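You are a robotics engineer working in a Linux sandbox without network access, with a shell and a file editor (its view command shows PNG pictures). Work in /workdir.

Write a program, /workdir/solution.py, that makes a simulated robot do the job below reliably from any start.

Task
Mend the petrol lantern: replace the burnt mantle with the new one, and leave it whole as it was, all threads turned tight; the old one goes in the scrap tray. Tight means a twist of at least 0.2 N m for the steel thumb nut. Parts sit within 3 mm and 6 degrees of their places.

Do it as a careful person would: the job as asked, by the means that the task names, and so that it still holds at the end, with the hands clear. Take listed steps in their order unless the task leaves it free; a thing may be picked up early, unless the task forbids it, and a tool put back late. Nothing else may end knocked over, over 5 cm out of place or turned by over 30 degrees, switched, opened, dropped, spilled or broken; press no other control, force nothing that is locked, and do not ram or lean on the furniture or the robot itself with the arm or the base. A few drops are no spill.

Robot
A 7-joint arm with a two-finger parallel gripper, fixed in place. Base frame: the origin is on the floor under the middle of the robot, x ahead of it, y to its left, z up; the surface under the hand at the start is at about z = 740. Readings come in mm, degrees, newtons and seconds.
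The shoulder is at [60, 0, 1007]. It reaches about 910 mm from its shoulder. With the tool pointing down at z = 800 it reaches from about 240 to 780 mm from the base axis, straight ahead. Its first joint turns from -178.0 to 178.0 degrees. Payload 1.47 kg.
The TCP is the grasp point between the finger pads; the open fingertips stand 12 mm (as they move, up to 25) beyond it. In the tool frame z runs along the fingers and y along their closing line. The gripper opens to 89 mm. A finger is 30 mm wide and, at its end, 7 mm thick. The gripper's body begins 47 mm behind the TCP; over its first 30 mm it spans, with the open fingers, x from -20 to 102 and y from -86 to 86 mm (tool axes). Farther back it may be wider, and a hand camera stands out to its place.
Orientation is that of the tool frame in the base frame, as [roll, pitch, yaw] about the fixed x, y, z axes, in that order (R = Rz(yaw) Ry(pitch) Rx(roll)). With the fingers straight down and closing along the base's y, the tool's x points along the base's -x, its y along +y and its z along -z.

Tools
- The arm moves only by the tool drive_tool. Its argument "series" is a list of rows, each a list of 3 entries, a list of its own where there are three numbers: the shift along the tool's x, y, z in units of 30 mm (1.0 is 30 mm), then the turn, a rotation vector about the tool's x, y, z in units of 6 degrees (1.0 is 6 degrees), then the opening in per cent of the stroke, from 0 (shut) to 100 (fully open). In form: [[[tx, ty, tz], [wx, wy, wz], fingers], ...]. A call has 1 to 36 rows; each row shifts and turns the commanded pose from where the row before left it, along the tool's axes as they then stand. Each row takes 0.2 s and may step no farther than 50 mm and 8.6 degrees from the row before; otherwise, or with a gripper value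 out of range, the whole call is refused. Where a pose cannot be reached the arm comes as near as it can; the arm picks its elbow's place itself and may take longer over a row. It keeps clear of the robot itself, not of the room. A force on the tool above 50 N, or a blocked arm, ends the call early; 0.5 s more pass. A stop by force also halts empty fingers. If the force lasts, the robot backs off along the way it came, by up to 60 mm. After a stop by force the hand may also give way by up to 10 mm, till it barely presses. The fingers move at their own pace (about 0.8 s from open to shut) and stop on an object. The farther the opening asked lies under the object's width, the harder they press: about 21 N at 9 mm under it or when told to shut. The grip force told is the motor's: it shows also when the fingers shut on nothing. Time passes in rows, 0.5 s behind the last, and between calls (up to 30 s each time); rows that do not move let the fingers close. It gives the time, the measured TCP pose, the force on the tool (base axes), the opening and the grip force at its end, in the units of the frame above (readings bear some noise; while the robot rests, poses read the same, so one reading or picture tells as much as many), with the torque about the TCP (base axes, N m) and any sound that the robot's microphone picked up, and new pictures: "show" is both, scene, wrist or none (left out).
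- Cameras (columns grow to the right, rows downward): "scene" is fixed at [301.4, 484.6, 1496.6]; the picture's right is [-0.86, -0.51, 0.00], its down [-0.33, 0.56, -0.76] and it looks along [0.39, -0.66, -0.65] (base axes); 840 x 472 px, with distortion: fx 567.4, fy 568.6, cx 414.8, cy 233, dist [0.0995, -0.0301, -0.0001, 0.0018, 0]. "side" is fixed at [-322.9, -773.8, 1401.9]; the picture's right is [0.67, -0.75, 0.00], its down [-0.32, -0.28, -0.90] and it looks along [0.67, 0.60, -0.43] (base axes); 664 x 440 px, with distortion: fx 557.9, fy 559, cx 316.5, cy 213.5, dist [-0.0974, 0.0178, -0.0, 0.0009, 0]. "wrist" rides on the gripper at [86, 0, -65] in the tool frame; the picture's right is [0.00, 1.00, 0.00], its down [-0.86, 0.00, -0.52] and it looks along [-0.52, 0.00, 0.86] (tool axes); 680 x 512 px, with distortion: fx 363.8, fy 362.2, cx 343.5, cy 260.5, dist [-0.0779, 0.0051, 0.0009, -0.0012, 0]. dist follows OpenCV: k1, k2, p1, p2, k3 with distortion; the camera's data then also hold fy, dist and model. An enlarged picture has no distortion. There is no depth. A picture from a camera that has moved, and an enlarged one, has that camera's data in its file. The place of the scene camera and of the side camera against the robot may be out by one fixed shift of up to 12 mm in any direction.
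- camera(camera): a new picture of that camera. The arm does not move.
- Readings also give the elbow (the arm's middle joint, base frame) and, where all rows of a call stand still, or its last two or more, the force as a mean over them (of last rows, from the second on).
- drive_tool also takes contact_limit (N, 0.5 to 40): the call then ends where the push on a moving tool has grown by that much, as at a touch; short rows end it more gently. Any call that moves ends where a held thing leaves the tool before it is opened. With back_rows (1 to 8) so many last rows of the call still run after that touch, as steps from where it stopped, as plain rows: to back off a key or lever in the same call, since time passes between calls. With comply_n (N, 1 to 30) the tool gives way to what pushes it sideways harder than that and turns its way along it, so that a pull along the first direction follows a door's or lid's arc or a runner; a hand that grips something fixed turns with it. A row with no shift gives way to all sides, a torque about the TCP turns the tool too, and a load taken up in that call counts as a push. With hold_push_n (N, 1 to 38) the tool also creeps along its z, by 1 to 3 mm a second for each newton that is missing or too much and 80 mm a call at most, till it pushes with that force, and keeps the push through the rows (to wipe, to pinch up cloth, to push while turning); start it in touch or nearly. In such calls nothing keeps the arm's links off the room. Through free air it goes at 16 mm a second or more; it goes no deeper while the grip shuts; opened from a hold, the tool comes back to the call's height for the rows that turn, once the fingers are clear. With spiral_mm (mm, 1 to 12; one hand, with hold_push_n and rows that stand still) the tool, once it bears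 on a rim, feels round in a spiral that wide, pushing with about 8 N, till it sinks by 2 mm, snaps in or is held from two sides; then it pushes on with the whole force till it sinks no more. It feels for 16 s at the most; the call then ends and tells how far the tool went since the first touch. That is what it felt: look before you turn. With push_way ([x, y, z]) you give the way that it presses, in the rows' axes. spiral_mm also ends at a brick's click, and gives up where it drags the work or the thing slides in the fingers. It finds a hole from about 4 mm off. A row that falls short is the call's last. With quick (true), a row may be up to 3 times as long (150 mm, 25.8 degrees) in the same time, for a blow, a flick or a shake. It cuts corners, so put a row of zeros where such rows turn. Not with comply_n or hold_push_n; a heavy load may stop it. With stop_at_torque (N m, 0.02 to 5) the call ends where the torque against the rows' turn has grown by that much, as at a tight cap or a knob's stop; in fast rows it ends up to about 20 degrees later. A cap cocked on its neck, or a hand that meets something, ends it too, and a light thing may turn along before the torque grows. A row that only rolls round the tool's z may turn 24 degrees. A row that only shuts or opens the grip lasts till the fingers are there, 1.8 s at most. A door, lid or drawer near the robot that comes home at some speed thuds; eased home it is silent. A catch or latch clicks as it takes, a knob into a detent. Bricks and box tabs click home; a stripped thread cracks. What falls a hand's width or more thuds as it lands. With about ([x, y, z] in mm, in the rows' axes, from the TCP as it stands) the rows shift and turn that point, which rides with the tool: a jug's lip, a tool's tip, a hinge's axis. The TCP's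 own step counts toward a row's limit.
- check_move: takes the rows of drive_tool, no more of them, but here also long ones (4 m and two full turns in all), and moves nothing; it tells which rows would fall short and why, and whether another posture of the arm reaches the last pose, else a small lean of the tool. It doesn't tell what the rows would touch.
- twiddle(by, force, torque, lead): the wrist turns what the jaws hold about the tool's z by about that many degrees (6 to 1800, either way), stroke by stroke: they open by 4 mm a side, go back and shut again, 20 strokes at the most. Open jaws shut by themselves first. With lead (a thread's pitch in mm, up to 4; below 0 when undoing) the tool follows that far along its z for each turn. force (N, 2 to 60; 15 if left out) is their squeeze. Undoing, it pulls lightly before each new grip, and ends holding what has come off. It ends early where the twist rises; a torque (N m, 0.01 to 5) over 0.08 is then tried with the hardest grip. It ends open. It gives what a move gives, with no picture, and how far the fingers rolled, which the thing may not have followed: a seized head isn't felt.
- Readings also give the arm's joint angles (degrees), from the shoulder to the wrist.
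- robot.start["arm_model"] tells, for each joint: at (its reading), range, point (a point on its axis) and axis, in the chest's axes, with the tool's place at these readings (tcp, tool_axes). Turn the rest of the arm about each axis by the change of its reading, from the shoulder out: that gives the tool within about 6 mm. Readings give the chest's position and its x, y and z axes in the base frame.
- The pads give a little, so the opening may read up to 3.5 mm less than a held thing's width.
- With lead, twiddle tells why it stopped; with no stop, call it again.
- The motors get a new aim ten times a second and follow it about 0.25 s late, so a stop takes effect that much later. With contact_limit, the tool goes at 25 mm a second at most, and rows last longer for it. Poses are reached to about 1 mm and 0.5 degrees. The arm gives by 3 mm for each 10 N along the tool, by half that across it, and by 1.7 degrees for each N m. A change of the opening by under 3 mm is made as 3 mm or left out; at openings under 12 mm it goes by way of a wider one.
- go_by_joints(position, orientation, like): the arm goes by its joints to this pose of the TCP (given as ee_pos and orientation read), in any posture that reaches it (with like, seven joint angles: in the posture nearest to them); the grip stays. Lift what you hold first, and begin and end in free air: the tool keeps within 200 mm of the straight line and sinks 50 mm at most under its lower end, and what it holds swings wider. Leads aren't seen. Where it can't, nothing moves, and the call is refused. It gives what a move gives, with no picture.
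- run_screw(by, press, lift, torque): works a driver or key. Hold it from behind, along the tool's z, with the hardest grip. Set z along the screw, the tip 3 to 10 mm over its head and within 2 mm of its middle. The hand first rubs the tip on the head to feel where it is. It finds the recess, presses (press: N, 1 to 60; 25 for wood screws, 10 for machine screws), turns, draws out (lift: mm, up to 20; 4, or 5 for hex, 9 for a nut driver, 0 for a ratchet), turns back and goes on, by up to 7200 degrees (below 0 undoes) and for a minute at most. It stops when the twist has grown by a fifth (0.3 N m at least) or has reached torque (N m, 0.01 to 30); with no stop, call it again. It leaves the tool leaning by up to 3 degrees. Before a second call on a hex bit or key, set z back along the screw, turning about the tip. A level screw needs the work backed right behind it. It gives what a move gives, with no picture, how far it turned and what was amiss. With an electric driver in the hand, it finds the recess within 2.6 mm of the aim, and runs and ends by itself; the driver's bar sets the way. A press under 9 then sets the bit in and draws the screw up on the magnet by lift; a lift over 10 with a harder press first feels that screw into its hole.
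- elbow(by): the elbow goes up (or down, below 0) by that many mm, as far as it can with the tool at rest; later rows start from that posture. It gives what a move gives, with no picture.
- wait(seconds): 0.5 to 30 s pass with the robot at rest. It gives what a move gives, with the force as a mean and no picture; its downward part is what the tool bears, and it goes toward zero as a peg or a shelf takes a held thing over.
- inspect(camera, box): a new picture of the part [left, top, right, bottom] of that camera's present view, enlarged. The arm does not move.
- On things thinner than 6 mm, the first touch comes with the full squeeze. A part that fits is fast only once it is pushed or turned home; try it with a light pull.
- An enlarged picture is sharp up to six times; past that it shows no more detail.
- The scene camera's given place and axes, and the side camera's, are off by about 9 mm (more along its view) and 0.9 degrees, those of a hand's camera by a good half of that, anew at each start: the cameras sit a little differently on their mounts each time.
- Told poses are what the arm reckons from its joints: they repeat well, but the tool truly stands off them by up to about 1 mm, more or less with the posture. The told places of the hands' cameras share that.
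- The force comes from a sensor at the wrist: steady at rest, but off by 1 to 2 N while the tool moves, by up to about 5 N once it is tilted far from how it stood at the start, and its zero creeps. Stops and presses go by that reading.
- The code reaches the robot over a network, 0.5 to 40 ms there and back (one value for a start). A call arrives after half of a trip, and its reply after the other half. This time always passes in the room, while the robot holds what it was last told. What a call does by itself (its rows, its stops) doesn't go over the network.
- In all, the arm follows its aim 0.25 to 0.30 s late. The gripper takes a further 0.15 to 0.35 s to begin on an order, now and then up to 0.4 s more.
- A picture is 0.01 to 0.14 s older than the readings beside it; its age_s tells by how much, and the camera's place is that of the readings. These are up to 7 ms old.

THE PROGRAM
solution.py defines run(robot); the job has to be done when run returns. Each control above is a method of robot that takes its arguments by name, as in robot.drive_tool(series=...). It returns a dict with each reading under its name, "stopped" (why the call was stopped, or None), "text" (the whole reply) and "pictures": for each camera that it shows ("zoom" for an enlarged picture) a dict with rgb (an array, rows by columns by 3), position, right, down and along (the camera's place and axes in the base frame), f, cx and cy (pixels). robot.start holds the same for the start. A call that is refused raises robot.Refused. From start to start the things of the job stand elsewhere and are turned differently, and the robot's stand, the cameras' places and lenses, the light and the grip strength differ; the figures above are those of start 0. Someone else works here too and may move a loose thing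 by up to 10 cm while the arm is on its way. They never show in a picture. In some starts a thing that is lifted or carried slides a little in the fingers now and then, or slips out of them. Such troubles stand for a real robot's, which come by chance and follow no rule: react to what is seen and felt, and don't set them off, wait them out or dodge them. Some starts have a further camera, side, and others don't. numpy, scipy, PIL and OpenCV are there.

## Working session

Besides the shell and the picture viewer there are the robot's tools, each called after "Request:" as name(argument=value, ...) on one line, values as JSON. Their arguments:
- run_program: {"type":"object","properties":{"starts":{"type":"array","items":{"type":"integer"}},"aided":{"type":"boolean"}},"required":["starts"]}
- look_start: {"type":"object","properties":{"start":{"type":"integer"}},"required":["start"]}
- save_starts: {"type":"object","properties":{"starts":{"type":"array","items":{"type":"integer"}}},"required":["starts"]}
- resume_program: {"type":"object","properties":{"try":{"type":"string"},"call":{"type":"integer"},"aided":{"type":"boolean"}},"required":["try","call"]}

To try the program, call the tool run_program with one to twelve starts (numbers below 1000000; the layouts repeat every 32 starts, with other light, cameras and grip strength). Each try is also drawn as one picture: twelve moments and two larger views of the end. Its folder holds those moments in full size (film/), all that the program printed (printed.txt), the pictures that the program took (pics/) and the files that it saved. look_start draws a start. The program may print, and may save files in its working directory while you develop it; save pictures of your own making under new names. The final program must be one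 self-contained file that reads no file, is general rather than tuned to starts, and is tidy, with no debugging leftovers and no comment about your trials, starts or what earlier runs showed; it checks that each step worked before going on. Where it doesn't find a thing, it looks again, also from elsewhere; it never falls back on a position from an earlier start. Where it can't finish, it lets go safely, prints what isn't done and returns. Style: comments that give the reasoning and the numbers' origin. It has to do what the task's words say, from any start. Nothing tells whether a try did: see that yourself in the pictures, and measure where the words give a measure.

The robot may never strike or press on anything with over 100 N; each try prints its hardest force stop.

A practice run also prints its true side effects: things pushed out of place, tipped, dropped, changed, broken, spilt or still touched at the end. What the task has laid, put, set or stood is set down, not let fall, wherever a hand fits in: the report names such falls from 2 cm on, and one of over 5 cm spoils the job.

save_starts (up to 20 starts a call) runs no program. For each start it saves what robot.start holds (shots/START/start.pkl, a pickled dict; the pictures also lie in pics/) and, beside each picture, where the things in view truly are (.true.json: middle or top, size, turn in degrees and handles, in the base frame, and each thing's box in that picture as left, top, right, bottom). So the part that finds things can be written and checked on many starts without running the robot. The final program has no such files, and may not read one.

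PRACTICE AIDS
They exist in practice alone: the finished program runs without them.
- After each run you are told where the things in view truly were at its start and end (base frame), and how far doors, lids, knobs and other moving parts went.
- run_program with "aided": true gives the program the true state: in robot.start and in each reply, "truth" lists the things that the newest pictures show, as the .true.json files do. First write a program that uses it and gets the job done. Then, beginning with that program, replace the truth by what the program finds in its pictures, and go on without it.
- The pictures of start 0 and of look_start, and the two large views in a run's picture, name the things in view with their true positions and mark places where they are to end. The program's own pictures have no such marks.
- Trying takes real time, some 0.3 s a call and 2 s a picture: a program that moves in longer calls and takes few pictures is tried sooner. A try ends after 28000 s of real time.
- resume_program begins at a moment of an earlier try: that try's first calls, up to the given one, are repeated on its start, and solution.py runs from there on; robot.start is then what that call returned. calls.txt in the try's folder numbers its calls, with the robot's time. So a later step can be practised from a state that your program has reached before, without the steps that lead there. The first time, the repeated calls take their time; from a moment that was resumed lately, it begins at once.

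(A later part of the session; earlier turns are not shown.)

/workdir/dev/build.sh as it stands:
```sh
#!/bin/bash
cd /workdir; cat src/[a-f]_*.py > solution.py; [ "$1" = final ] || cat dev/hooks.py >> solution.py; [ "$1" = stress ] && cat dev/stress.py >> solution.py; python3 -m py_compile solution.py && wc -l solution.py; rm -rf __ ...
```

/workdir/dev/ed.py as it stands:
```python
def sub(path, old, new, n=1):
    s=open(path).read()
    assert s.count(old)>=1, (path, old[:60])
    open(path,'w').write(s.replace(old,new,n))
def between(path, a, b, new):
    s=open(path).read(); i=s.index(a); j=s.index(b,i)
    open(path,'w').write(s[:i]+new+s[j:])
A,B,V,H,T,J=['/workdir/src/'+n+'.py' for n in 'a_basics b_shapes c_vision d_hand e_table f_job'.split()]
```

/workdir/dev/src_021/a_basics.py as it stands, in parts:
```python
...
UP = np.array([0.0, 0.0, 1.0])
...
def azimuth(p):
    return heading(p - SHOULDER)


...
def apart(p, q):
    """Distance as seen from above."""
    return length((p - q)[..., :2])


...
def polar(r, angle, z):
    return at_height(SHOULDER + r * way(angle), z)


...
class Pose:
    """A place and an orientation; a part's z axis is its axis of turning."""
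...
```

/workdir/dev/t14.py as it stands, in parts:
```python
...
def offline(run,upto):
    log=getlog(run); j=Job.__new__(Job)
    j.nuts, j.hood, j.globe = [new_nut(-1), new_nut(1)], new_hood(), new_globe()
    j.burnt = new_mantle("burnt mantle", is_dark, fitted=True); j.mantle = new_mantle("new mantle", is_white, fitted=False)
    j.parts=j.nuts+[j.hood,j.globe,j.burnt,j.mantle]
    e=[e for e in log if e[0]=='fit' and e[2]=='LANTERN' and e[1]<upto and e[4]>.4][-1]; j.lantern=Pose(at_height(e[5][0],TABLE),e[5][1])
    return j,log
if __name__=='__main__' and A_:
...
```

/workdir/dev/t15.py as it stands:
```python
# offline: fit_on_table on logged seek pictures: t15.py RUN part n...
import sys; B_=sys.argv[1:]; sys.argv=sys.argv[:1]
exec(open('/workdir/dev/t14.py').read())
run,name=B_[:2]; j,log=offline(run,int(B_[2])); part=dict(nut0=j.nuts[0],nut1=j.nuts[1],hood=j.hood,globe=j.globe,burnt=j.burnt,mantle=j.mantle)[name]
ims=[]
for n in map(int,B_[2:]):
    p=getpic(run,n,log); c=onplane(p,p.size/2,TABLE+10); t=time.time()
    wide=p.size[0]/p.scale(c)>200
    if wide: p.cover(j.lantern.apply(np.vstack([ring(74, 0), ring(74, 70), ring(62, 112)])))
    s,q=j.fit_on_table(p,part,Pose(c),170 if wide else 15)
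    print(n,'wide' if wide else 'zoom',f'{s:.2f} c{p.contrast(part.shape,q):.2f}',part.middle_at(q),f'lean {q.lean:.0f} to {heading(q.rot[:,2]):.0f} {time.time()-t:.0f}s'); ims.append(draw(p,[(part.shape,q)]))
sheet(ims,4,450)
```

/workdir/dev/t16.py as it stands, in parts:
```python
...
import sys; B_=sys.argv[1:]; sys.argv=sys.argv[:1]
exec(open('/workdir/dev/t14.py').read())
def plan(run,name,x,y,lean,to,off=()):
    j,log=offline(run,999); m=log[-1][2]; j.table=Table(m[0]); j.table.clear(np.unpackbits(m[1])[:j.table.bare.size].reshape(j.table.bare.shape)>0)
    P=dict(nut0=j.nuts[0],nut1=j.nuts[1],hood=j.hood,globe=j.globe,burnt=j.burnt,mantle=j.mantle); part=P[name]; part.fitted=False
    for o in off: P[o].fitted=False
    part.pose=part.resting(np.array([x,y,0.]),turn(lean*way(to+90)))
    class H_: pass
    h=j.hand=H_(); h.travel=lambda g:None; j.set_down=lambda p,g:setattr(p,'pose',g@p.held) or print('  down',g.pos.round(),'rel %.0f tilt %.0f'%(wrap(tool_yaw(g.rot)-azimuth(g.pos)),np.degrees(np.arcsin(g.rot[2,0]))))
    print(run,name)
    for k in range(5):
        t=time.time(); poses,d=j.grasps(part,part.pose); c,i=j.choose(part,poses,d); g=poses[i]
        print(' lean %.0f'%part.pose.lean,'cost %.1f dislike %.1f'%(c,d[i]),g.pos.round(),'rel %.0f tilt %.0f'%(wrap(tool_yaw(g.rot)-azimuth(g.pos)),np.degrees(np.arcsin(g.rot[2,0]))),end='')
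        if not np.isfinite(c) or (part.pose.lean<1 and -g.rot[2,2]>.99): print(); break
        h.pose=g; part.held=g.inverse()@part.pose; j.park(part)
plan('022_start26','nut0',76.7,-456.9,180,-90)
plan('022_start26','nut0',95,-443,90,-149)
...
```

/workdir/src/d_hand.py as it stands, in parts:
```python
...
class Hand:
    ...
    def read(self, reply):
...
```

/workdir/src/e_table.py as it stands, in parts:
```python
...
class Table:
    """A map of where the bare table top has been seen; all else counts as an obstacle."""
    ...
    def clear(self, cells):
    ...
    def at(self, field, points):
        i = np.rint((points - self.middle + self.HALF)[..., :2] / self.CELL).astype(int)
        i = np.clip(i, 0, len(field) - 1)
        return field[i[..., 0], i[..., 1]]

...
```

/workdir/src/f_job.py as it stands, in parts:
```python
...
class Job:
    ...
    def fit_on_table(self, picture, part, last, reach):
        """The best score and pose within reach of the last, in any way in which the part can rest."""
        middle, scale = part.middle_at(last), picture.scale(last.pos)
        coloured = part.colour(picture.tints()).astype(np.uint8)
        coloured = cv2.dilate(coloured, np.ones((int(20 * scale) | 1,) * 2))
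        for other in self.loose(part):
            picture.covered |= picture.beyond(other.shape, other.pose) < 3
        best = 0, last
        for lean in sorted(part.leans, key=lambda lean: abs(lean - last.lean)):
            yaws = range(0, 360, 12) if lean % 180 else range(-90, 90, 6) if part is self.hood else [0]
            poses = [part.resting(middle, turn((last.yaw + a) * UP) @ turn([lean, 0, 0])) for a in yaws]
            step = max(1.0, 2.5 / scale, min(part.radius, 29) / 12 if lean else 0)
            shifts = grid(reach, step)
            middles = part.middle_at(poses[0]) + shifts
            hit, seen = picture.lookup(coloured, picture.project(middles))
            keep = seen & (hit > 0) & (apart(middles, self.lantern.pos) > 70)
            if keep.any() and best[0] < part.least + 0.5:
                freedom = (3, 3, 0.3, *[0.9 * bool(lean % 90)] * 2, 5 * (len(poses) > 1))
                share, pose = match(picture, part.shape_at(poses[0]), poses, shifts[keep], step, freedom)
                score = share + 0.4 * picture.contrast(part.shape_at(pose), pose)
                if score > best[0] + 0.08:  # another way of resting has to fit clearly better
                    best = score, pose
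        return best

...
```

View /workdir/view/b.png

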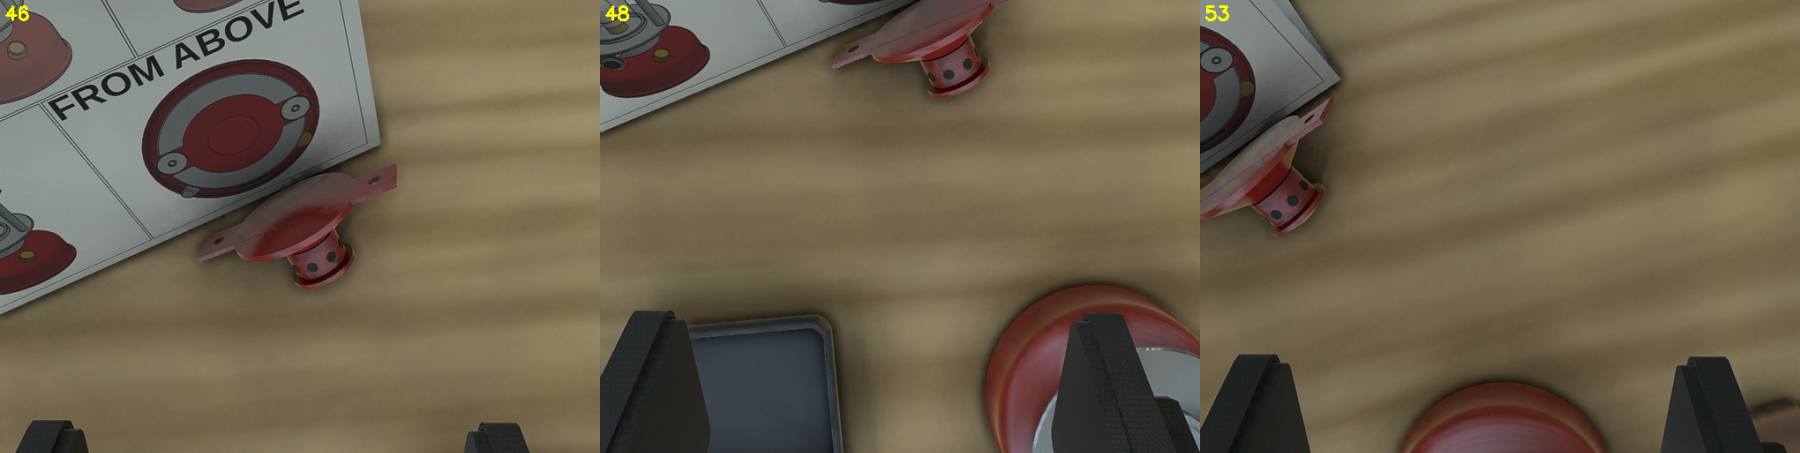

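```bash
cd /workdir && python3 - <<'E'
exec(open('dev/ed.py').read())
sub(J,"""            keep = seen & (hit > 0) & (apart(middles, self.lantern.pos) > 70)
""","""            keep = seen & (hit > 0) & (apart(middles, self.lantern.pos) > 70)
            if part.pose:  # the leaflet shows the parts too; by now the map tells where it stands
                keep &= self.table.at(self.table.to_wide, middles) > 0
""")
s=open('dev/t14.py').read()
s=s.replace("    return j,log","    m=log[-1][2]; j.table=Table(m[0]); j.table.clear(np.unpackbits(m[1])[:j.table.bare.size].reshape(j.table.bare.shape)>0)\n    return j,log")
open('dev/t14.py','w').write(s)
s=open('dev/t15.py').read()
s=s.replace("ims=[]","ims=[]; part.pose=Pose(UP)")
open('dev/t15.py','w').write(s)
s=open('dev/t16.py').read()
s=s[:s.index("plan('022_start26'")]+"""
plan('023_start26','hood',573,-662,117,-215)
for to in (0,90,180,270): plan('023_start10','hood',*polar(480,azimuth(offline('023_start10',999)[0].lantern.pos)+22,0)[:2],117,to)
for to in (0,180): plan('023_start5','hood',*polar(480,azimuth(offline('023_start5',999)[0].lantern.pos)-22,0)[:2],159,to)
"""
open('dev/t16.py','w').write(s)
E
python3 dev/t15.py 023_start26 hood 46 48 53; python3 dev/t16.py
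```

```text
46 wide 0.87 c0.49 [ 572.34 -663.87  767.39] lean 117 to 159 11s
48 wide 0.95 c0.57 [ 573.42 -663.69  767.43] lean 117 to 159 12s
53 wide 0.82 c0.46 [ 572.33 -663.75  767.54] lean 117 to 159 10s
023_start26 hood
 lean 117 cost inf dislike 13.4 [ 563. -656.  778.] rel 4 tilt -28
023_start10 hood
 lean 117 cost 44.4 dislike 13.4 [ 464. -275.  778.] rel -160 tilt -28  down [ 195. -429.  778.] rel -48 tilt -28
 lean 117 cost 0.2 dislike 0.0 [ 201. -414.  776.] rel -35 tilt 60  down [ 211. -411.  806.] rel -30 tilt -32
 lean 25 cost 0.3 dislike 0.3 [ 215. -390.  804.] rel 58 tilt -0  down [ 213. -402.  792.] rel 69 tilt 0
 lean 0 cost 0.3 dislike 0.3 [ 213. -402.  792.] rel 69 tilt -0
023_start10 hood
 lean 117 cost 14.3 dislike 11.5 [ 452. -260.  778.] rel -42 tilt 0  down [ 456. -134.  778.] rel 59 tilt -0
 lean 117 cost 0.0 dislike 0.0 [ 446. -139.  776.] rel 46 tilt 60  down [ 470. -152.  806.] rel 40 tilt -32
 lean 25 cost 0.2 dislike 0.2 [ 450. -159.  804.] rel 42 tilt 25  down [ 461. -155.  792.] rel 41 tilt 0
 lean 0 cost 0.2 dislike 0.2 [ 461. -155.  792.] rel 41 tilt 0
023_start10 hood
 lean 117 cost 1.9 dislike 0.0 [ 425. -276.  776.] rel 37 tilt 60  down [ 331. -303.  806.] rel 48 tilt -32
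 lean 25 cost 0.2 dislike 0.2 [ 310. -303.  804.] rel -40 tilt 0  down [ 322. -303.  792.] rel -31 tilt -0
 lean 0 cost 0.2 dislike 0.2 [ 322. -303.  792.] rel -31 tilt -0
023_start10 hood
 lean 117 cost 34.0 dislike 18.5 [ 451. -286.  778.] rel 140 tilt 0  down [ 462. -129.  778.] rel 58 tilt 0
 lean 117 cost 0.0 dislike 0.0 [ 446. -139.  776.] rel 46 tilt 60  down [ 470. -152.  806.] rel 40 tilt -32
 lean 25 cost 0.2 dislike 0.2 [ 450. -159.  804.] rel 42 tilt 25  down [ 461. -155.  792.] rel 41 tilt 0
 lean 0 cost 0.2 dislike 0.2 [ 461. -155.  792.] rel 41 tilt -0
023_start5 hood
 lean 159 cost 8.0 dislike 8.0 [ 444. -296.  768.] rel -142 tilt 0  down [ 411. -336.  773.] rel -36 tilt -32
 lean 127 cost 0.0 dislike 0.0 [ 407. -315.  774.] rel -38 tilt 60  down [ 408. -317.  778.] rel -38 tilt 50
 lean 117 cost 0.0 dislike 0.0 [ 407. -314.  776.] rel -38 tilt 60  down [ 392. -329.  806.] rel -35 tilt -32
 lean 25 cost 0.3 dislike 0.3 [ 388. -308.  804.] rel 53 tilt 0  down [ 390. -320.  792.] rel 44 tilt 0
 lean 0 cost 0.2 dislike 0.2 [ 390. -320.  792.] rel 44 tilt -0
023_start5 hood
 lean 159 cost 8.0 dislike 8.0 [ 431. -296.  768.] rel 39 tilt 0  down [ 411. -336.  773.] rel -36 tilt -32
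 lean 127 cost 0.0 dislike 0.0 [ 407. -315.  774.] rel -38 tilt 60  down [ 408. -317.  778.] rel -38 tilt 50
 lean 117 cost 0.0 dislike 0.0 [ 407. -314.  776.] rel -38 tilt 60  down [ 392. -329.  806.] rel -35 tilt -32
 lean 25 cost 0.3 dislike 0.3 [ 388. -308.  804.] rel 53 tilt 0  down [ 390. -320.  792.] rel 44 tilt 0
 lean 0 cost 0.2 dislike 0.2 [ 390. -320.  792.] rel 44 tilt -0
```

```bash
cd /workdir && dev/build.sh stress
```

```text
1725 solution.py
```

Request:
run_program(starts=[23,0,10,3,5,7,1,4,9,11], aided=true)

```text
start 23: the program ran to its end; ended at 451 s after 251 calls; force stops 0; side effects: none; picture: runs/024_start23/film.png
truly, at the start (base frame, mm): red petrol lantern middle [274.0, -481.0, 843.0], turned -158.0 degrees; new mantle middle [346.0, -694.0, 763.0], turned -6.0 degrees; glass globe middle [274.0, -481.0, 886.0], turned -158.0 degrees; lantern hood middle [274.0, -481.0, 953.0], turned -158.0 degrees; steel thumb nut middle [324.0, -461.0, 941.0], turned -158.0 degrees; steel thumb nut middle [225.0, -501.0, 941.0], turned -158.0 degrees; burnt mantle middle [274.0, -481.0, 882.0], turned -158.0 degrees; lamp scrap top [495.0, -438.0, 744.0], turned -135.0 degrees
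truly, at the end (base frame, mm): red petrol lantern middle [275.0, -481.0, 843.0], turned -158.0 degrees; new mantle middle [346.0, -694.0, 763.0], turned -6.0 degrees; glass globe middle [275.0, -482.0, 886.0], turned -158.0 degrees; lantern hood middle [-7.0, -202.0, 70.0], turned 155.0 degrees; steel thumb nut middle [374.0, -376.0, 749.0], turned -11.0 degrees; steel thumb nut middle [128.0, -485.0, 749.0], turned 74.0 degrees; burnt mantle middle [275.0, -481.0, 882.0], turned -158.0 degrees; lamp scrap top [495.0, -438.0, 744.0], turned -135.0 degrees; lantern leaflet middle [624.0, -644.0, 873.0], turned -141.0 degrees; scrap tray middle [495.0, -438.0, 754.0], turned -135.0 degrees; mantle block middle [184.0, -693.0, 756.0], turned -135.0 degrees
The hood slipped out of the fingers.
Stopped: the hood is not to be found. Not done: take the hood off; take the globe off; put the burnt mantle in the tray; put the new mantle on; put the globe on; put the hood on; screw the first nut on; screw the second nut on; put the lantern back in its place; check the lantern.

start 0: the program ran to its end; ended at 1303 s after 806 calls; force stops 0; side effects: none; picture: runs/024_start0/film.png
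truly, at the start (base frame, mm): red petrol lantern middle [616.0, -164.0, 843.0], turned -99.0 degrees; new mantle middle [424.0, -348.0, 763.0], turned -147.0 degrees; glass globe middle [616.0, -164.0, 886.0], turned -99.0 degrees; lantern hood middle [616.0, -164.0, 953.0], turned -99.0 degrees; steel thumb nut middle [624.0, -111.0, 941.0], turned -99.0 degrees; steel thumb nut middle [608.0, -216.0, 941.0], turned -99.0 degrees; burnt mantle middle [616.0, -164.0, 882.0], turned -99.0 degrees; lamp scrap top [560.0, 40.0, 744.0], turned -90.0 degrees
truly, at the end (base frame, mm): red petrol lantern middle [615.0, -163.0, 843.0], turned -99.0 degrees; new mantle middle [616.0, -163.0, 882.0], turned -95.0 degrees; glass globe middle [617.0, -163.0, 886.0], turned -73.0 degrees; lantern hood middle [616.0, -162.0, 953.0], turned -99.0 degrees; steel thumb nut middle [624.0, -111.0, 941.0], turned -76.0 degrees; steel thumb nut middle [607.0, -215.0, 941.0], turned -11.0 degrees; burnt mantle middle [563.0, 39.0, 767.0], turned 19.0 degrees; lamp scrap top [560.0, 40.0, 744.0], turned -90.0 degrees; lantern leaflet middle [892.0, -39.0, 873.0], turned -105.0 degrees; scrap tray middle [560.0, 40.0, 754.0], turned -90.0 degrees; mantle block middle [520.0, -360.0, 756.0], turned -90.0 degrees
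The hood slipped out of the fingers.
The globe slipped out of the fingers.
The burnt mantle slipped out of the fingers.
The new mantle slipped out of the fingers.
The globe slipped out of the fingers.
A nut is tightened with 0.21 N m.
The nut slipped out of the fingers.
A nut is tightened with 0.21 N m.
The lantern is mended.

start 10: the program ran to its end; ended at 1185 s after 710 calls; force stops 0; side effects: none; picture: runs/024_start10/film.png
truly, at the start (base frame, mm): red petrol lantern middle [389.0, -507.0, 843.0], turned 170.0 degrees; new mantle middle [180.0, -546.0, 763.0], turned 174.0 degrees; glass globe middle [389.0, -507.0, 886.0], turned 170.0 degrees; lantern hood middle [389.0, -507.0, 953.0], turned 170.0 degrees; steel thumb nut middle [441.0, -517.0, 941.0], turned 170.0 degrees; steel thumb nut middle [337.0, -498.0, 941.0], turned 170.0 degrees; burnt mantle middle [389.0, -507.0, 882.0], turned 170.0 degrees; lamp scrap top [530.0, -332.0, 744.0], turned -135.0 degrees; mantle block middle [219.0, -587.0, 756.0], turned -135.0 degrees
truly, at the end (base frame, mm): red petrol lantern middle [389.0, -505.0, 843.0], turned 169.0 degrees; new mantle middle [389.0, -505.0, 882.0], turned -153.0 degrees; glass globe middle [388.0, -506.0, 886.0], turned 103.0 degrees; lantern hood middle [389.0, -505.0, 953.0], turned 169.0 degrees; steel thumb nut middle [441.0, -515.0, 941.0], turned -176.0 degrees; steel thumb nut middle [337.0, -495.0, 941.0], turned 2.0 degrees; burnt mantle middle [527.0, -338.0, 767.0], turned -145.0 degrees; lamp scrap top [531.0, -333.0, 744.0], turned -135.0 degrees; lantern leaflet middle [604.0, -666.0, 873.0], turned -133.0 degrees; mantle block middle [219.0, -587.0, 756.0], turned -135.0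 degrees; scrap tray middle [531.0, -333.0, 754.0], turned -135.0 degrees
The nut slipped out of the fingers.
The hood slipped out of the fingers.
The burnt mantle slipped out of the fingers.
The hood slipped out of the fingers.
A nut is tightened with 0.29 N m.
The nut slipped out of the fingers.
A nut is tightened with 0.31 N m.
The lantern is mended.

start 3: the program ran to its end; ended at 720 s after 305 calls; force stops 0; side effects: lamp hood on the floor; picture: runs/024_start3/film.png
truly, at the start (base frame, mm): red petrol lantern middle [505.0, -3.0, 843.0], turned -55.0 degrees; new mantle middle [425.0, -176.0, 763.0], turned 68.0 degrees; glass globe middle [505.0, -3.0, 886.0], turned -55.0 degrees; lantern hood middle [505.0, -3.0, 953.0], turned -55.0 degrees; steel thumb nut middle [475.0, 41.0, 941.0], turned -55.0 degrees; steel thumb nut middle [536.0, -46.0, 941.0], turned -55.0 degrees; burnt mantle middle [505.0, -3.0, 882.0], turned -55.0 degrees; lamp scrap top [560.0, 240.0, 744.0], turned -90.0 degrees
truly, at the end (base frame, mm): red petrol lantern middle [505.0, -3.0, 843.0], turned -55.0 degrees; new mantle middle [425.0, -176.0, 763.0], turned 68.0 degrees; glass globe middle [506.0, -3.0, 886.0], turned -55.0 degrees; lantern hood middle [-46.0, -436.0, 29.0], turned 152.0 degrees; steel thumb nut middle [426.0, 225.0, 753.0], turned -20.0 degrees; steel thumb nut middle [628.0, -123.0, 749.0], turned 166.0 degrees; burnt mantle middle [505.0, -3.0, 882.0], turned -55.0 degrees; lamp scrap top [560.0, 240.0, 744.0], turned -90.0 degrees; mantle block middle [520.0, -160.0, 756.0], turned -90.0 degrees
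The nut slipped out of the fingers.
The hood slipped out of the fingers.
Stopped: the hood is not to be found. Not done: take the hood off; take the globe off; put the burnt mantle in the tray; put the new mantle on; put the globe on; put the hood on; screw the first nut on; screw the second nut on; put the lantern back in its place; check the lantern.

start 5: the program ran to its end; ended at 482 s after 244 calls; force stops 0; side effects: none; picture: runs/024_start5/film.png
truly, at the start (base frame, mm): red petrol lantern middle [666.0, -173.0, 843.0], turned -93.0 degrees; new mantle middle [510.0, -287.0, 763.0], turned 160.0 degrees; glass globe middle [666.0, -173.0, 886.0], turned -93.0 degrees; lantern hood middle [666.0, -173.0, 953.0], turned -93.0 degrees; steel thumb nut middle [668.0, -121.0, 941.0], turned -93.0 degrees; steel thumb nut middle [663.0, -226.0, 941.0], turned -93.0 degrees; burnt mantle middle [666.0, -173.0, 882.0], turned -93.0 degrees; lamp scrap top [572.0, 53.0, 744.0], turned 110.0 degrees; mantle block middle [520.0, -210.0, 756.0], turned -90.0 degrees
truly, at the end (base frame, mm): red petrol lantern middle [666.0, -174.0, 843.0], turned -92.0 degrees; new mantle middle [510.0, -287.0, 763.0], turned 160.0 degrees; glass globe middle [667.0, -174.0, 886.0], turned -92.0 degrees; lantern hood middle [539.0, -187.0, 777.0], turned -68.0 degrees; steel thumb nut middle [459.0, -28.0, 749.0], turned 67.0 degrees; steel thumb nut middle [539.0, -101.0, 749.0], turned 53.0 degrees; burnt mantle middle [666.0, -174.0, 882.0], turned -92.0 degrees; lamp scrap top [572.0, 53.0, 744.0], turned 110.0 degrees; mantle block middle [520.0, -210.0, 756.0], turned -90.0 degrees
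The hood slipped out of the fingers.
Stopped: the hood is not to be found. Not done: take the hood off; take the globe off; put the burnt mantle in the tray; put the new mantle on; put the globe on; put the hood on; screw the first nut on; screw the second nut on; put the lantern back in its place; check the lantern.

start 7: the program ran to its end; ended at 1303 s after 812 calls; force stops 0; side effects: none; picture: runs/024_start7/film.png
truly, at the start (base frame, mm): red petrol lantern middle [406.0, -475.0, 843.0], turned -86.0 degrees; new mantle middle [216.0, -543.0, 763.0], turned -141.0 degrees; glass globe middle [406.0, -475.0, 886.0], turned -86.0 degrees; lantern hood middle [406.0, -475.0, 953.0], turned -86.0 degrees; steel thumb nut middle [402.0, -422.0, 941.0], turned -86.0 degrees; steel thumb nut middle [410.0, -527.0, 941.0], turned -86.0 degrees; burnt mantle middle [406.0, -475.0, 882.0], turned -86.0 degrees; lamp scrap top [601.0, -332.0, 744.0], turned -135.0 degrees
truly, at the end (base frame, mm): red petrol lantern middle [406.0, -475.0, 843.0], turned -86.0 degrees; new mantle middle [406.0, -475.0, 882.0], turned 20.0 degrees; glass globe middle [406.0, -475.0, 886.0], turned -62.0 degrees; lantern hood middle [407.0, -475.0, 953.0], turned 94.0 degrees; steel thumb nut middle [402.0, -422.0, 941.0], turned -126.0 degrees; steel thumb nut middle [409.0, -527.0, 941.0], turned 176.0 degrees; burnt mantle middle [598.0, -339.0, 767.0], turned 19.0 degrees; lamp scrap top [601.0, -332.0, 744.0], turned -135.0 degrees; mantle block middle [290.0, -587.0, 756.0], turned -135.0 degrees; scrap tray middle [601.0, -332.0, 754.0], turned -135.0 degrees
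The nut slipped out of the fingers.
The hood slipped out of the fingers.
The new mantle slipped out of the fingers.
The hood slipped out of the fingers.
The nut slipped out of the fingers.
A nut is tightened with 0.31 N m.
The nut slipped out of the fingers.
The nut slipped out of the fingers.
A nut is tightened with 0.30 N m.
The lantern is mended.

start 1: the program ran to its end; ended at 728 s after 426 calls; force stops 0; side effects: none; picture: runs/024_start1/film.png
truly, at the start (base frame, mm): red petrol lantern middle [330.0, -530.0, 843.0], turned 174.0 degrees; new mantle middle [393.0, -720.0, 763.0], turned -128.0 degrees; glass globe middle [330.0, -530.0, 886.0], turned 174.0 degrees; lantern hood middle [330.0, -530.0, 953.0], turned 174.0 degrees; steel thumb nut middle [382.0, -536.0, 941.0], turned 174.0 degrees; steel thumb nut middle [277.0, -525.0, 941.0], turned 174.0 degrees; burnt mantle middle [330.0, -530.0, 882.0], turned 174.0 degrees; lamp scrap top [566.0, -438.0, 744.0], turned -135.0 degrees
truly, at the end (base frame, mm): red petrol lantern middle [330.0, -530.0, 843.0], turned 174.0 degrees; new mantle middle [331.0, -531.0, 882.0], turned -145.0 degrees; glass globe middle [91.0, -579.0, 768.0], turned 150.0 degrees; lantern hood middle [462.0, -281.0, 764.0], turned 171.0 degrees; steel thumb nut middle [369.0, -381.0, 749.0], turned -54.0 degrees; steel thumb nut middle [158.0, -511.0, 749.0], turned -64.0 degrees; burnt mantle middle [559.0, -437.0, 767.0], turned -96.0 degrees; lamp scrap top [566.0, -438.0, 744.0], turned -135.0 degrees; mantle block middle [255.0, -693.0, 756.0], turned -135.0 degrees
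The globe slipped out of the fingers.
Stopped: the globe could not be brought to its place. Not done: put the globe on; put the hood on; screw the first nut on; screw the second nut on; put the lantern back in its place; check the lantern.

start 4: the program ran to its end; ended at 314 s after 146 calls; force stops 0; side effects: lamp nut1 on the floor; picture: runs/024_start4/film.png
truly, at the start (base frame, mm): red petrol lantern middle [384.0, -525.0, 843.0], turned -128.0 degrees; new mantle middle [274.0, -578.0, 763.0], turned -43.0 degrees; glass globe middle [384.0, -525.0, 886.0], turned -128.0 degrees; lantern hood middle [384.0, -525.0, 953.0], turned -128.0 degrees; steel thumb nut middle [416.0, -484.0, 941.0], turned -128.0 degrees; steel thumb nut middle [351.0, -567.0, 941.0], turned -128.0 degrees; burnt mantle middle [384.0, -525.0, 882.0], turned -128.0 degrees; lamp scrap top [530.0, -403.0, 744.0], turned -135.0 degrees
truly, at the end (base frame, mm): red petrol lantern middle [383.0, -525.0, 843.0], turned -128.0 degrees; new mantle middle [274.0, -578.0, 763.0], turned -43.0 degrees; glass globe middle [383.0, -525.0, 886.0], turned -129.0 degrees; lantern hood middle [383.0, -525.0, 953.0], turned -128.0 degrees; steel thumb nut middle [416.0, -484.0, 941.0], turned -128.0 degrees; steel thumb nut middle [-181.0, -338.0, 15.0], turned -3.0 degrees; burnt mantle middle [383.0, -525.0, 882.0], turned -128.0 degrees; lamp scrap top [530.0, -403.0, 744.0], turned -135.0 degrees; lantern leaflet middle [656.0, -711.0, 873.0], turned -127.0 degrees; scrap tray middle [530.0, -403.0, 754.0], turned -135.0 degrees; mantle block middle [219.0, -658.0, 756.0], turned -135.0 degrees
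The nut slipped out of the fingers.
Stopped: the nut is not to be found. Not done: take the first nut off; take the second nut off; take the hood off; take the globe off; put the burnt mantle in the tray; put the new mantle on; put the globe on; put the hood on; screw the first nut on; screw the second nut on; put the lantern back in its place; check the lantern.

start 9: the program ran to its end; ended at 638 s after 306 calls; force stops 0; side effects: none; picture: runs/024_start9/film.png
truly, at the start (base frame, mm): red petrol lantern middle [523.0, -454.0, 843.0], turned -156.0 degrees; new mantle middle [364.0, -479.0, 763.0], turned -56.0 degrees; glass globe middle [523.0, -454.0, 886.0], turned -156.0 degrees; lantern hood middle [523.0, -454.0, 953.0], turned -156.0 degrees; steel thumb nut middle [572.0, -432.0, 941.0], turned -156.0 degrees; steel thumb nut middle [475.0, -476.0, 941.0], turned -156.0 degrees; burnt mantle middle [523.0, -454.0, 882.0], turned -156.0 degrees; lamp scrap top [636.0, -297.0, 744.0], turned -135.0 degrees
truly, at the end (base frame, mm): red petrol lantern middle [515.0, -441.0, 843.0], turned -136.0 degrees; new mantle middle [364.0, -479.0, 763.0], turned -56.0 degrees; glass globe middle [516.0, -442.0, 886.0], turned -136.0 degrees; lantern hood middle [209.0, 32.0, 70.0], turned -67.0 degrees; steel thumb nut middle [435.0, -315.0, 749.0], turned -3.0 degrees; steel thumb nut middle [193.0, -407.0, 751.0], turned -40.0 degrees; burnt mantle middle [515.0, -441.0, 882.0], turned -136.0 degrees; lamp scrap top [636.0, -297.0, 744.0], turned -135.0 degrees; lantern leaflet middle [716.0, -645.0, 873.0], turned -120.0 degrees; scrap tray middle [636.0, -297.0, 754.0], turned -135.0 degrees; mantle block middle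 [325.0, -552.0, 756.0], turned -135.0 degrees
The nut slipped out of the fingers.
The hood slipped out of the fingers.
Stopped: the hood is not to be found. Not done: take the hood off; take the globe off; put the burnt mantle in the tray; put the new mantle on; put the globe on; put the hood on; screw the first nut on; screw the second nut on; put the lantern back in its place; check the lantern.

start 11: the program ran to its end; ended at 1032 s after 642 calls; force stops 0; side effects: none; picture: runs/024_start11/film.png
truly, at the start (base frame, mm): red petrol lantern middle [596.0, -92.0, 843.0], turned -55.0 degrees; new mantle middle [458.0, -230.0, 763.0], turned -43.0 degrees; glass globe middle [596.0, -92.0, 886.0], turned -55.0 degrees; lantern hood middle [596.0, -92.0, 953.0], turned -55.0 degrees; steel thumb nut middle [566.0, -49.0, 941.0], turned -55.0 degrees; steel thumb nut middle [627.0, -135.0, 941.0], turned -55.0 degrees; burnt mantle middle [596.0, -92.0, 882.0], turned -55.0 degrees; lamp scrap top [560.0, 140.0, 744.0], turned -90.0 degrees
truly, at the end (base frame, mm): red petrol lantern middle [595.0, -93.0, 843.0], turned -56.0 degrees; new mantle middle [595.0, -93.0, 882.0], turned -41.0 degrees; glass globe middle [596.0, -93.0, 886.0], turned -89.0 degrees; lantern hood middle [595.0, -93.0, 953.0], turned 123.0 degrees; steel thumb nut middle [566.0, -49.0, 941.0], turned -58.0 degrees; steel thumb nut middle [624.0, -138.0, 941.0], turned -162.0 degrees; burnt mantle middle [558.0, 138.0, 757.0], turned -67.0 degrees; lamp scrap top [560.0, 140.0, 744.0], turned -90.0 degrees; lantern leaflet middle [870.0, -43.0, 873.0], turned -96.0 degrees; mantle block middle [520.0, -260.0, 756.0], turned -90.0 degrees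; scrap tray middle [560.0, 140.0, 754.0], turned -90.0 degrees
The nut slipped out of the fingers.
The burnt mantle slipped out of the fingers.
The hood slipped out of the fingers.
The nut slipped out of the fingers.
A nut is tightened with 0.29 N m.
A nut is tightened with 0.30 N m.
The lantern is mended.
```

```bash
cd /workdir; for s in 23 3 9 5; do echo == $s; grep -n -E "SIMULATED|FOUND|hood \(" runs/024_start$s/trace.txt | sed -E 's/^[0-9]+: *([0-9.]+) ([A-Za-z_<]+).*\| hood/\1 \2 hood/' | cut -c1-110 | awk '/SIMULATED.*hood/{f=1} f' | head -8; done
```

```text
== 23
286: 306.6 SIMULATED: left the tool hood
307.7 move<rise hood (-7, -202, 70) y155 t180
== 3
393: 573.0 SIMULATED: left the tool hood
574.1 grip<bring hood (-46, -436, 29) y152 t117
== 9
383: 477.1 SIMULATED: left the tool hood
478.3 move<rise hood (209, 32, 70) y-67 t0
== 5
285: 307.5 SIMULATED: left the tool hood
```

```bash
cd /workdir && dev/rec.sh 024_start1 0 45 | cut -c1-150
```

```text
451.3 DROP  globe 
455.7 finds p50 1.23 [48, -626, 768] lean 90 to 47
455.7 finds p51 0.99 [48, -625, 768] lean 90 to 47
455.7 FOUND globe [  48.1 -625.8  768.9] lean 90 to 47 perched False fitted False
455.7 CHOOSE globe 9.5 /9.0 [ 59.24 -613.92 787.46] rel 137 tilt 15 pick_up
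468.1 sight p52 1.11 [47, -627, 769] lean 90 to -133
475.0 finds p53 1.10 [48, -626, 768] lean 90 to -133
475.0 finds p54 1.08 [47, -626, 768] lean 90 to -133
475.0 FOUND globe [  47.7 -626.1  768.9] lean 90 to -133 perched False fitted False
475.0 CHOOSE globe 10.9 /10.7 [ 42.88 -631.24 787.24] rel -42 tilt 40 pick_up
485.4 sight p55 0.98 [47, -627, 769] lean 90 to 47
491.1 finds p56 1.08 [48, -626, 768] lean 90 to -133
491.1 finds p57 1.10 [48, -626, 769] lean 90 to -133
491.1 FOUND globe [  48.4 -626.2  769. ] lean 90 to -133 perched False fitted False
491.1 CHOOSE globe 13.4 /13.4 [ 42.65 -633.92 787.51] rel 125 tilt 28 pick_up
502.5 sight p58 1.04 [47, -627, 769] lean 90 to 47
508.9 finds p59 1.12 [48, -626, 768] lean 90 to -133
508.9 finds p60 1.04 [48, -626, 769] lean 90 to -133
508.9 FOUND globe [  48.3 -626.3  769. ] lean 90 to -133 perched False fitted False
508.9 CHOOSE globe 13.4 /12.5 [ 40.71 -635.38 787.52] rel -55 tilt 15 pick_up
519.2 sight p61 1.04 [47, -627, 769] lean 90 to -133
523.7 sight p62 0.97 [47, -627, 769] lean 90 to -133
525.8 grip w56.9
527.6 CHOOSE globe 6.0 /3.8 [ 97.61 -573.59 788.18] rel 126 tilt 15 park
545.3 CHOOSE globe 1.1 /0.0 [ 109.72 -563.62 785.8 ] rel -56 tilt 60 pick_up
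555.7 sight p64 0.95 [90, -579, 768] lean 90 to -141
561.9 finds p65 1.07 [91, -579, 768] lean 90 to -141
561.9 finds p66 0.99 [91, -579, 769] lean 90 to -141
561.9 FOUND globe [  91.2 -579.8  769. ] lean 90 to -141 perched False fitted False
561.9 CHOOSE globe 8.0 /8.0 [ 80.37 -588.68 787.49] rel -53 tilt 0 pick_up
572.6 sight p67 0.98 [89, -580, 768] lean 90 to -141
577.1 sight p68 1.04 [90, -580, 769] lean 90 to -141
580.1 grip w57.3
582.0 CHOOSE globe 2.0 /2.0 [ 97.49 -567.37 787.82] rel 146 tilt 0 park
599.8 CHOOSE globe 0.0 /0.0 [ 103.31 -557.39 785.75] rel -35 tilt 60 pick_up
610.3 sight p70 1.00 [91, -579, 768] lean 90 to -120
616.5 finds p71 1.05 [91, -579, 768] lean 90 to -120
616.5 finds p72 0.99 [91, -579, 769] lean 90 to -120
616.5 FOUND globe [  91.3 -579.3  769. ] lean 90 to -120 perched False fitted False
616.5 CHOOSE globe 8.0 /8.0 [ 84.42 -591.51 787.46] rel -32 tilt 0 pick_up
627.5 sight p73 0.94 [90, -579, 768] lean 90 to -121
630.9 sight p74 0.98 [90, -579, 769] lean 90 to -120
633.2 grip w56.9
635.0 CHOOSE globe 2.1 /2.1 [ 97.75 -566.83 787.64] rel 146 tilt 0 park
652.2 CHOOSE globe 0.0 /0.0 [ 103.44 -557.28 785.75] rel -35 tilt 60 pick_up
```

```bash
cd /workdir && grep -H "left the tool" runs/0{15,16,17,18,19,20,21,22,23,24}_start*/trace.txt 2>/dev/null | grep -v SIMULATED | sed -E 's/runs\///; s/\/trace.txt//; s/ F .* w / w /; s/ q [-0-9,]+//' | cut -c1-170; python3 dev/ov.py 024_start5 2 $(grep -E "SCORE.*hood.*finds_on_table" runs/024_start5/trace.txt | sort -k5 -r | head -2 | awk '{print $3":raw"}'); grep -E "SCORE.*hood.*finds_on_table" runs/024_start5/trace.txt | sort -k5 -r | head -4 | cut -c1-80;  grep "hood (" runs/024_start5/trace.txt | tail -1 | sed 's/.*| hood/hood/'
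```

```text
019_start24: 289.5 move<rise 2  411.7 -518.9 1039.8 / 179.9 0.1 101.0 w 0.0 q7 -147 STOP 2: the held thing left the tool; the commande   | nut (412, -519, 947) y1 t0
020_start24: 572.6 move<rise 7  229.7 -428.7 1005.2 / -179.9 0.0 -71.9 w 6.7 STOP 4: the held thing left the tool; the commande   | globe (209, -514, 778) y-140 t76 | nut
021_start10: 523.1 shift<take_from_table 6  336.8 -368.2 826.1 / 179.9 0.0 84.1 w 0.0 STOP 6: the held thing left the tool; the commande   | nut (353, -373, 753) y-110 t9
021_start15: 489.1 move<rise 7  596.2 -224.3 986.4 / 179.9 0.1 -57.0 w 0.0 STOP 4: the held thing left the tool; the commande {'heard': 'thud'} ['heard: thud'] | hood (59
021_start4: 299.9 shift<lift_out 3  383.3 -524.0 1028.0 / -179.9 0.0 -37.7 w 0.0 STOP 3: the held thing left the tool; the commande   | hood (383, -526, 953) y-128 t0
021_start6: 327.6 move<rise 4  261.3 -471.3 1081.0 / -180.0 -0.1 -38.1 w 43.9 STOP 4: the held thing left the tool; the commande {'heard': 'thud'} ['heard: thud'] | globe
022_start26: 272.3 move<rise 8  92.5 -444.6 965.1 / 179.9 -0.1 30.8 w 0.0 STOP 4: the held thing left the tool; the commande {'heard': 'thud'} ['heard: thud'] | nut (77, 
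023_start6: 943.2 move<rise 8  394.9 -286.7 946.5 / -179.8 -29.8 -159.8 w 0.0 STOP 4: the held thing left the tool; the commande   | nut (378, -318, 753) y-32 t90
023_start7: 148.1 move<travel 8  246.6 -419.9 824.6 / 179.8 0.1 80.3 w 0.0 STOP 8: the held thing left the tool; the commande   | nut (218, -412, 749) y124 t178
024_start10: 272.8 move<rise 3  430.1 -502.4 1080.6 / 179.8 0.1 98.6 w 0.0 STOP 3: the held thing left the tool; the commande {'heard': 'thud, thud'} ['heard: thud, thud'
024_start7: 268.7 shift<lift_out 2  401.7 -422.0 1001.5 / -180.0 0.0 96.1 w 0.0 STOP 2: the held thing left the tool; the commande   | nut (402, -422, 947) y63 t0
024_start7:1063.4 shift<try_grasp 6  433.6 -216.0 813.1 / 179.7 -60.1 20.2 w 0.0 STOP 6: the held thing left the tool; the commande   | nut (478, -169, 753) y-159 t94
 386.4 SCORE 46 hood 0.58 [ 549.6 -187.   766. ] lean 159 to -5 finds_on_table<s
 468.6 SCORE 54 hood 0.54 [ 513.9 -209.3  766. ] lean 159 to 154 finds_on_table<
 419.0 SCORE 49 hood 0.43 [ 654.1 -255.   767.5] lean 117 to -109 finds_on_table
 394.0 SCORE 47 hood 0.43 [ 524.7 -204.   766. ] lean 159 to 99 finds_on_table<s
hood (539, -187, 777) y-68 t98
```

View /workdir/view/a.png

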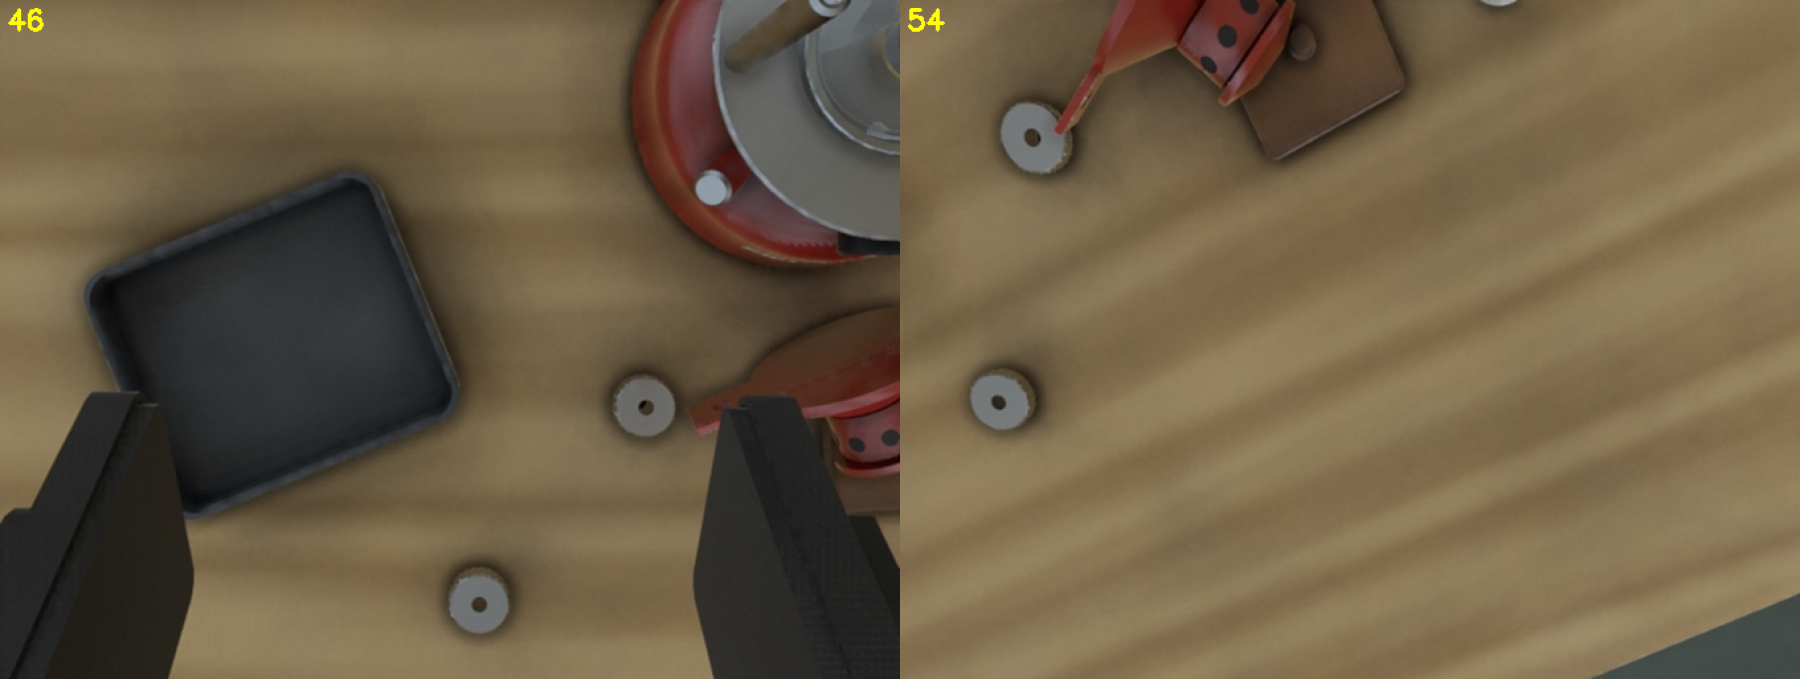

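```bash
cd /workdir && grep -h "tightened" runs/0{19,20,21,22,23,24}_start*/printed.txt | awk '{print $6}' | sort | uniq -c | tr '\n' ';'; echo; grep -H "tightened with 0.2[0-6]" runs/0*_start*/printed.txt | cut -c1-80; grep "roll<tighten" runs/024_start0/trace.txt | awk '{for(i=1;i<=NF;i++) if($i=="M") printf "%s ", $(i+1)}' | cut -c1-700; echo; grep -n "twiddle" -l dev/*.py runs/*/solution.py | head; tail -3 runs/024_start0/calls.txt
```

```text
      2 0.21;      1 0.24;      3 0.26;      4 0.27;      9 0.28;     11 0.29;     17 0.30;      8 0.31;      4 0.32;      2 0.33;      1 0.34;      1 0.37;
runs/017_start0/printed.txt:A nut is tightened with 0.22 N m.
runs/017_start0/printed.txt:A nut is tightened with 0.22 N m.
runs/019_start2/printed.txt:A nut is tightened with 0.26 N m.
runs/019_start30/printed.txt:A nut is tightened with 0.24 N m.
runs/019_start30/printed.txt:A nut is tightened with 0.26 N m.
runs/019_start8/printed.txt:A nut is tightened with 0.26 N m.
runs/024_start0/printed.txt:A nut is tightened with 0.21 N m.
runs/024_start0/printed.txt:A nut is tightened with 0.21 N m.
0.15 0.21 0.24 0.22 0.19 0.16 0.12 0.1 0.11 0.08 0.02 0.04 0.13 0.18 0.24 0.21 0.21 0.15 0.16 0.11 0.11 0.09 0.05 0.04 0.11 0.18 0.24 0.21 0.17 0.16 0.17 0.13 0.11 0.1 0.04 0.02 0.1 0.17 0.21 0.21 0.19 0.16 0.17 0.15 0.12 0.07 0.06 0.03 0.07 0.14 0.2 0.23 0.2 0.14 0.17 0.14 0.12 0.11 0.07 0.06 0.13 0.11 0.08 0.06 0.01 0.08 0.15 0.22 0.22 0.19 0.19 0.15 0.11 0.1 0.09 0.07 -0.01 0.03 0.14 0.17 0.22 0.18 0.19 0.15 0.13 0.12 0.1 0.05 0.04 0.02 0.1 0.17 0.23 0.19 0.16 0.15 0.13 0.11 0.09 0.08 0.04 0.0 0.09 0.15 0.23 0.2 0.18 0.14 0.14 0.12 0.08 0.09 0.06 0.0 0.06 0.13 0.19 0.23 0.18 0.15 

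dev/e1.py
dev/e3.py
dev/e8.py
runs/004_start0/solution.py
runs/006_start0/solution.py
runs/011_start0/solution.py
runs/012_start0/solution.py
runs/012_start5/solution.py
runs/012_start9/solution.py
803 1300.9 s drive_tool
804 1302.8 s go_by_joints
805 1302.9 s inspect
```

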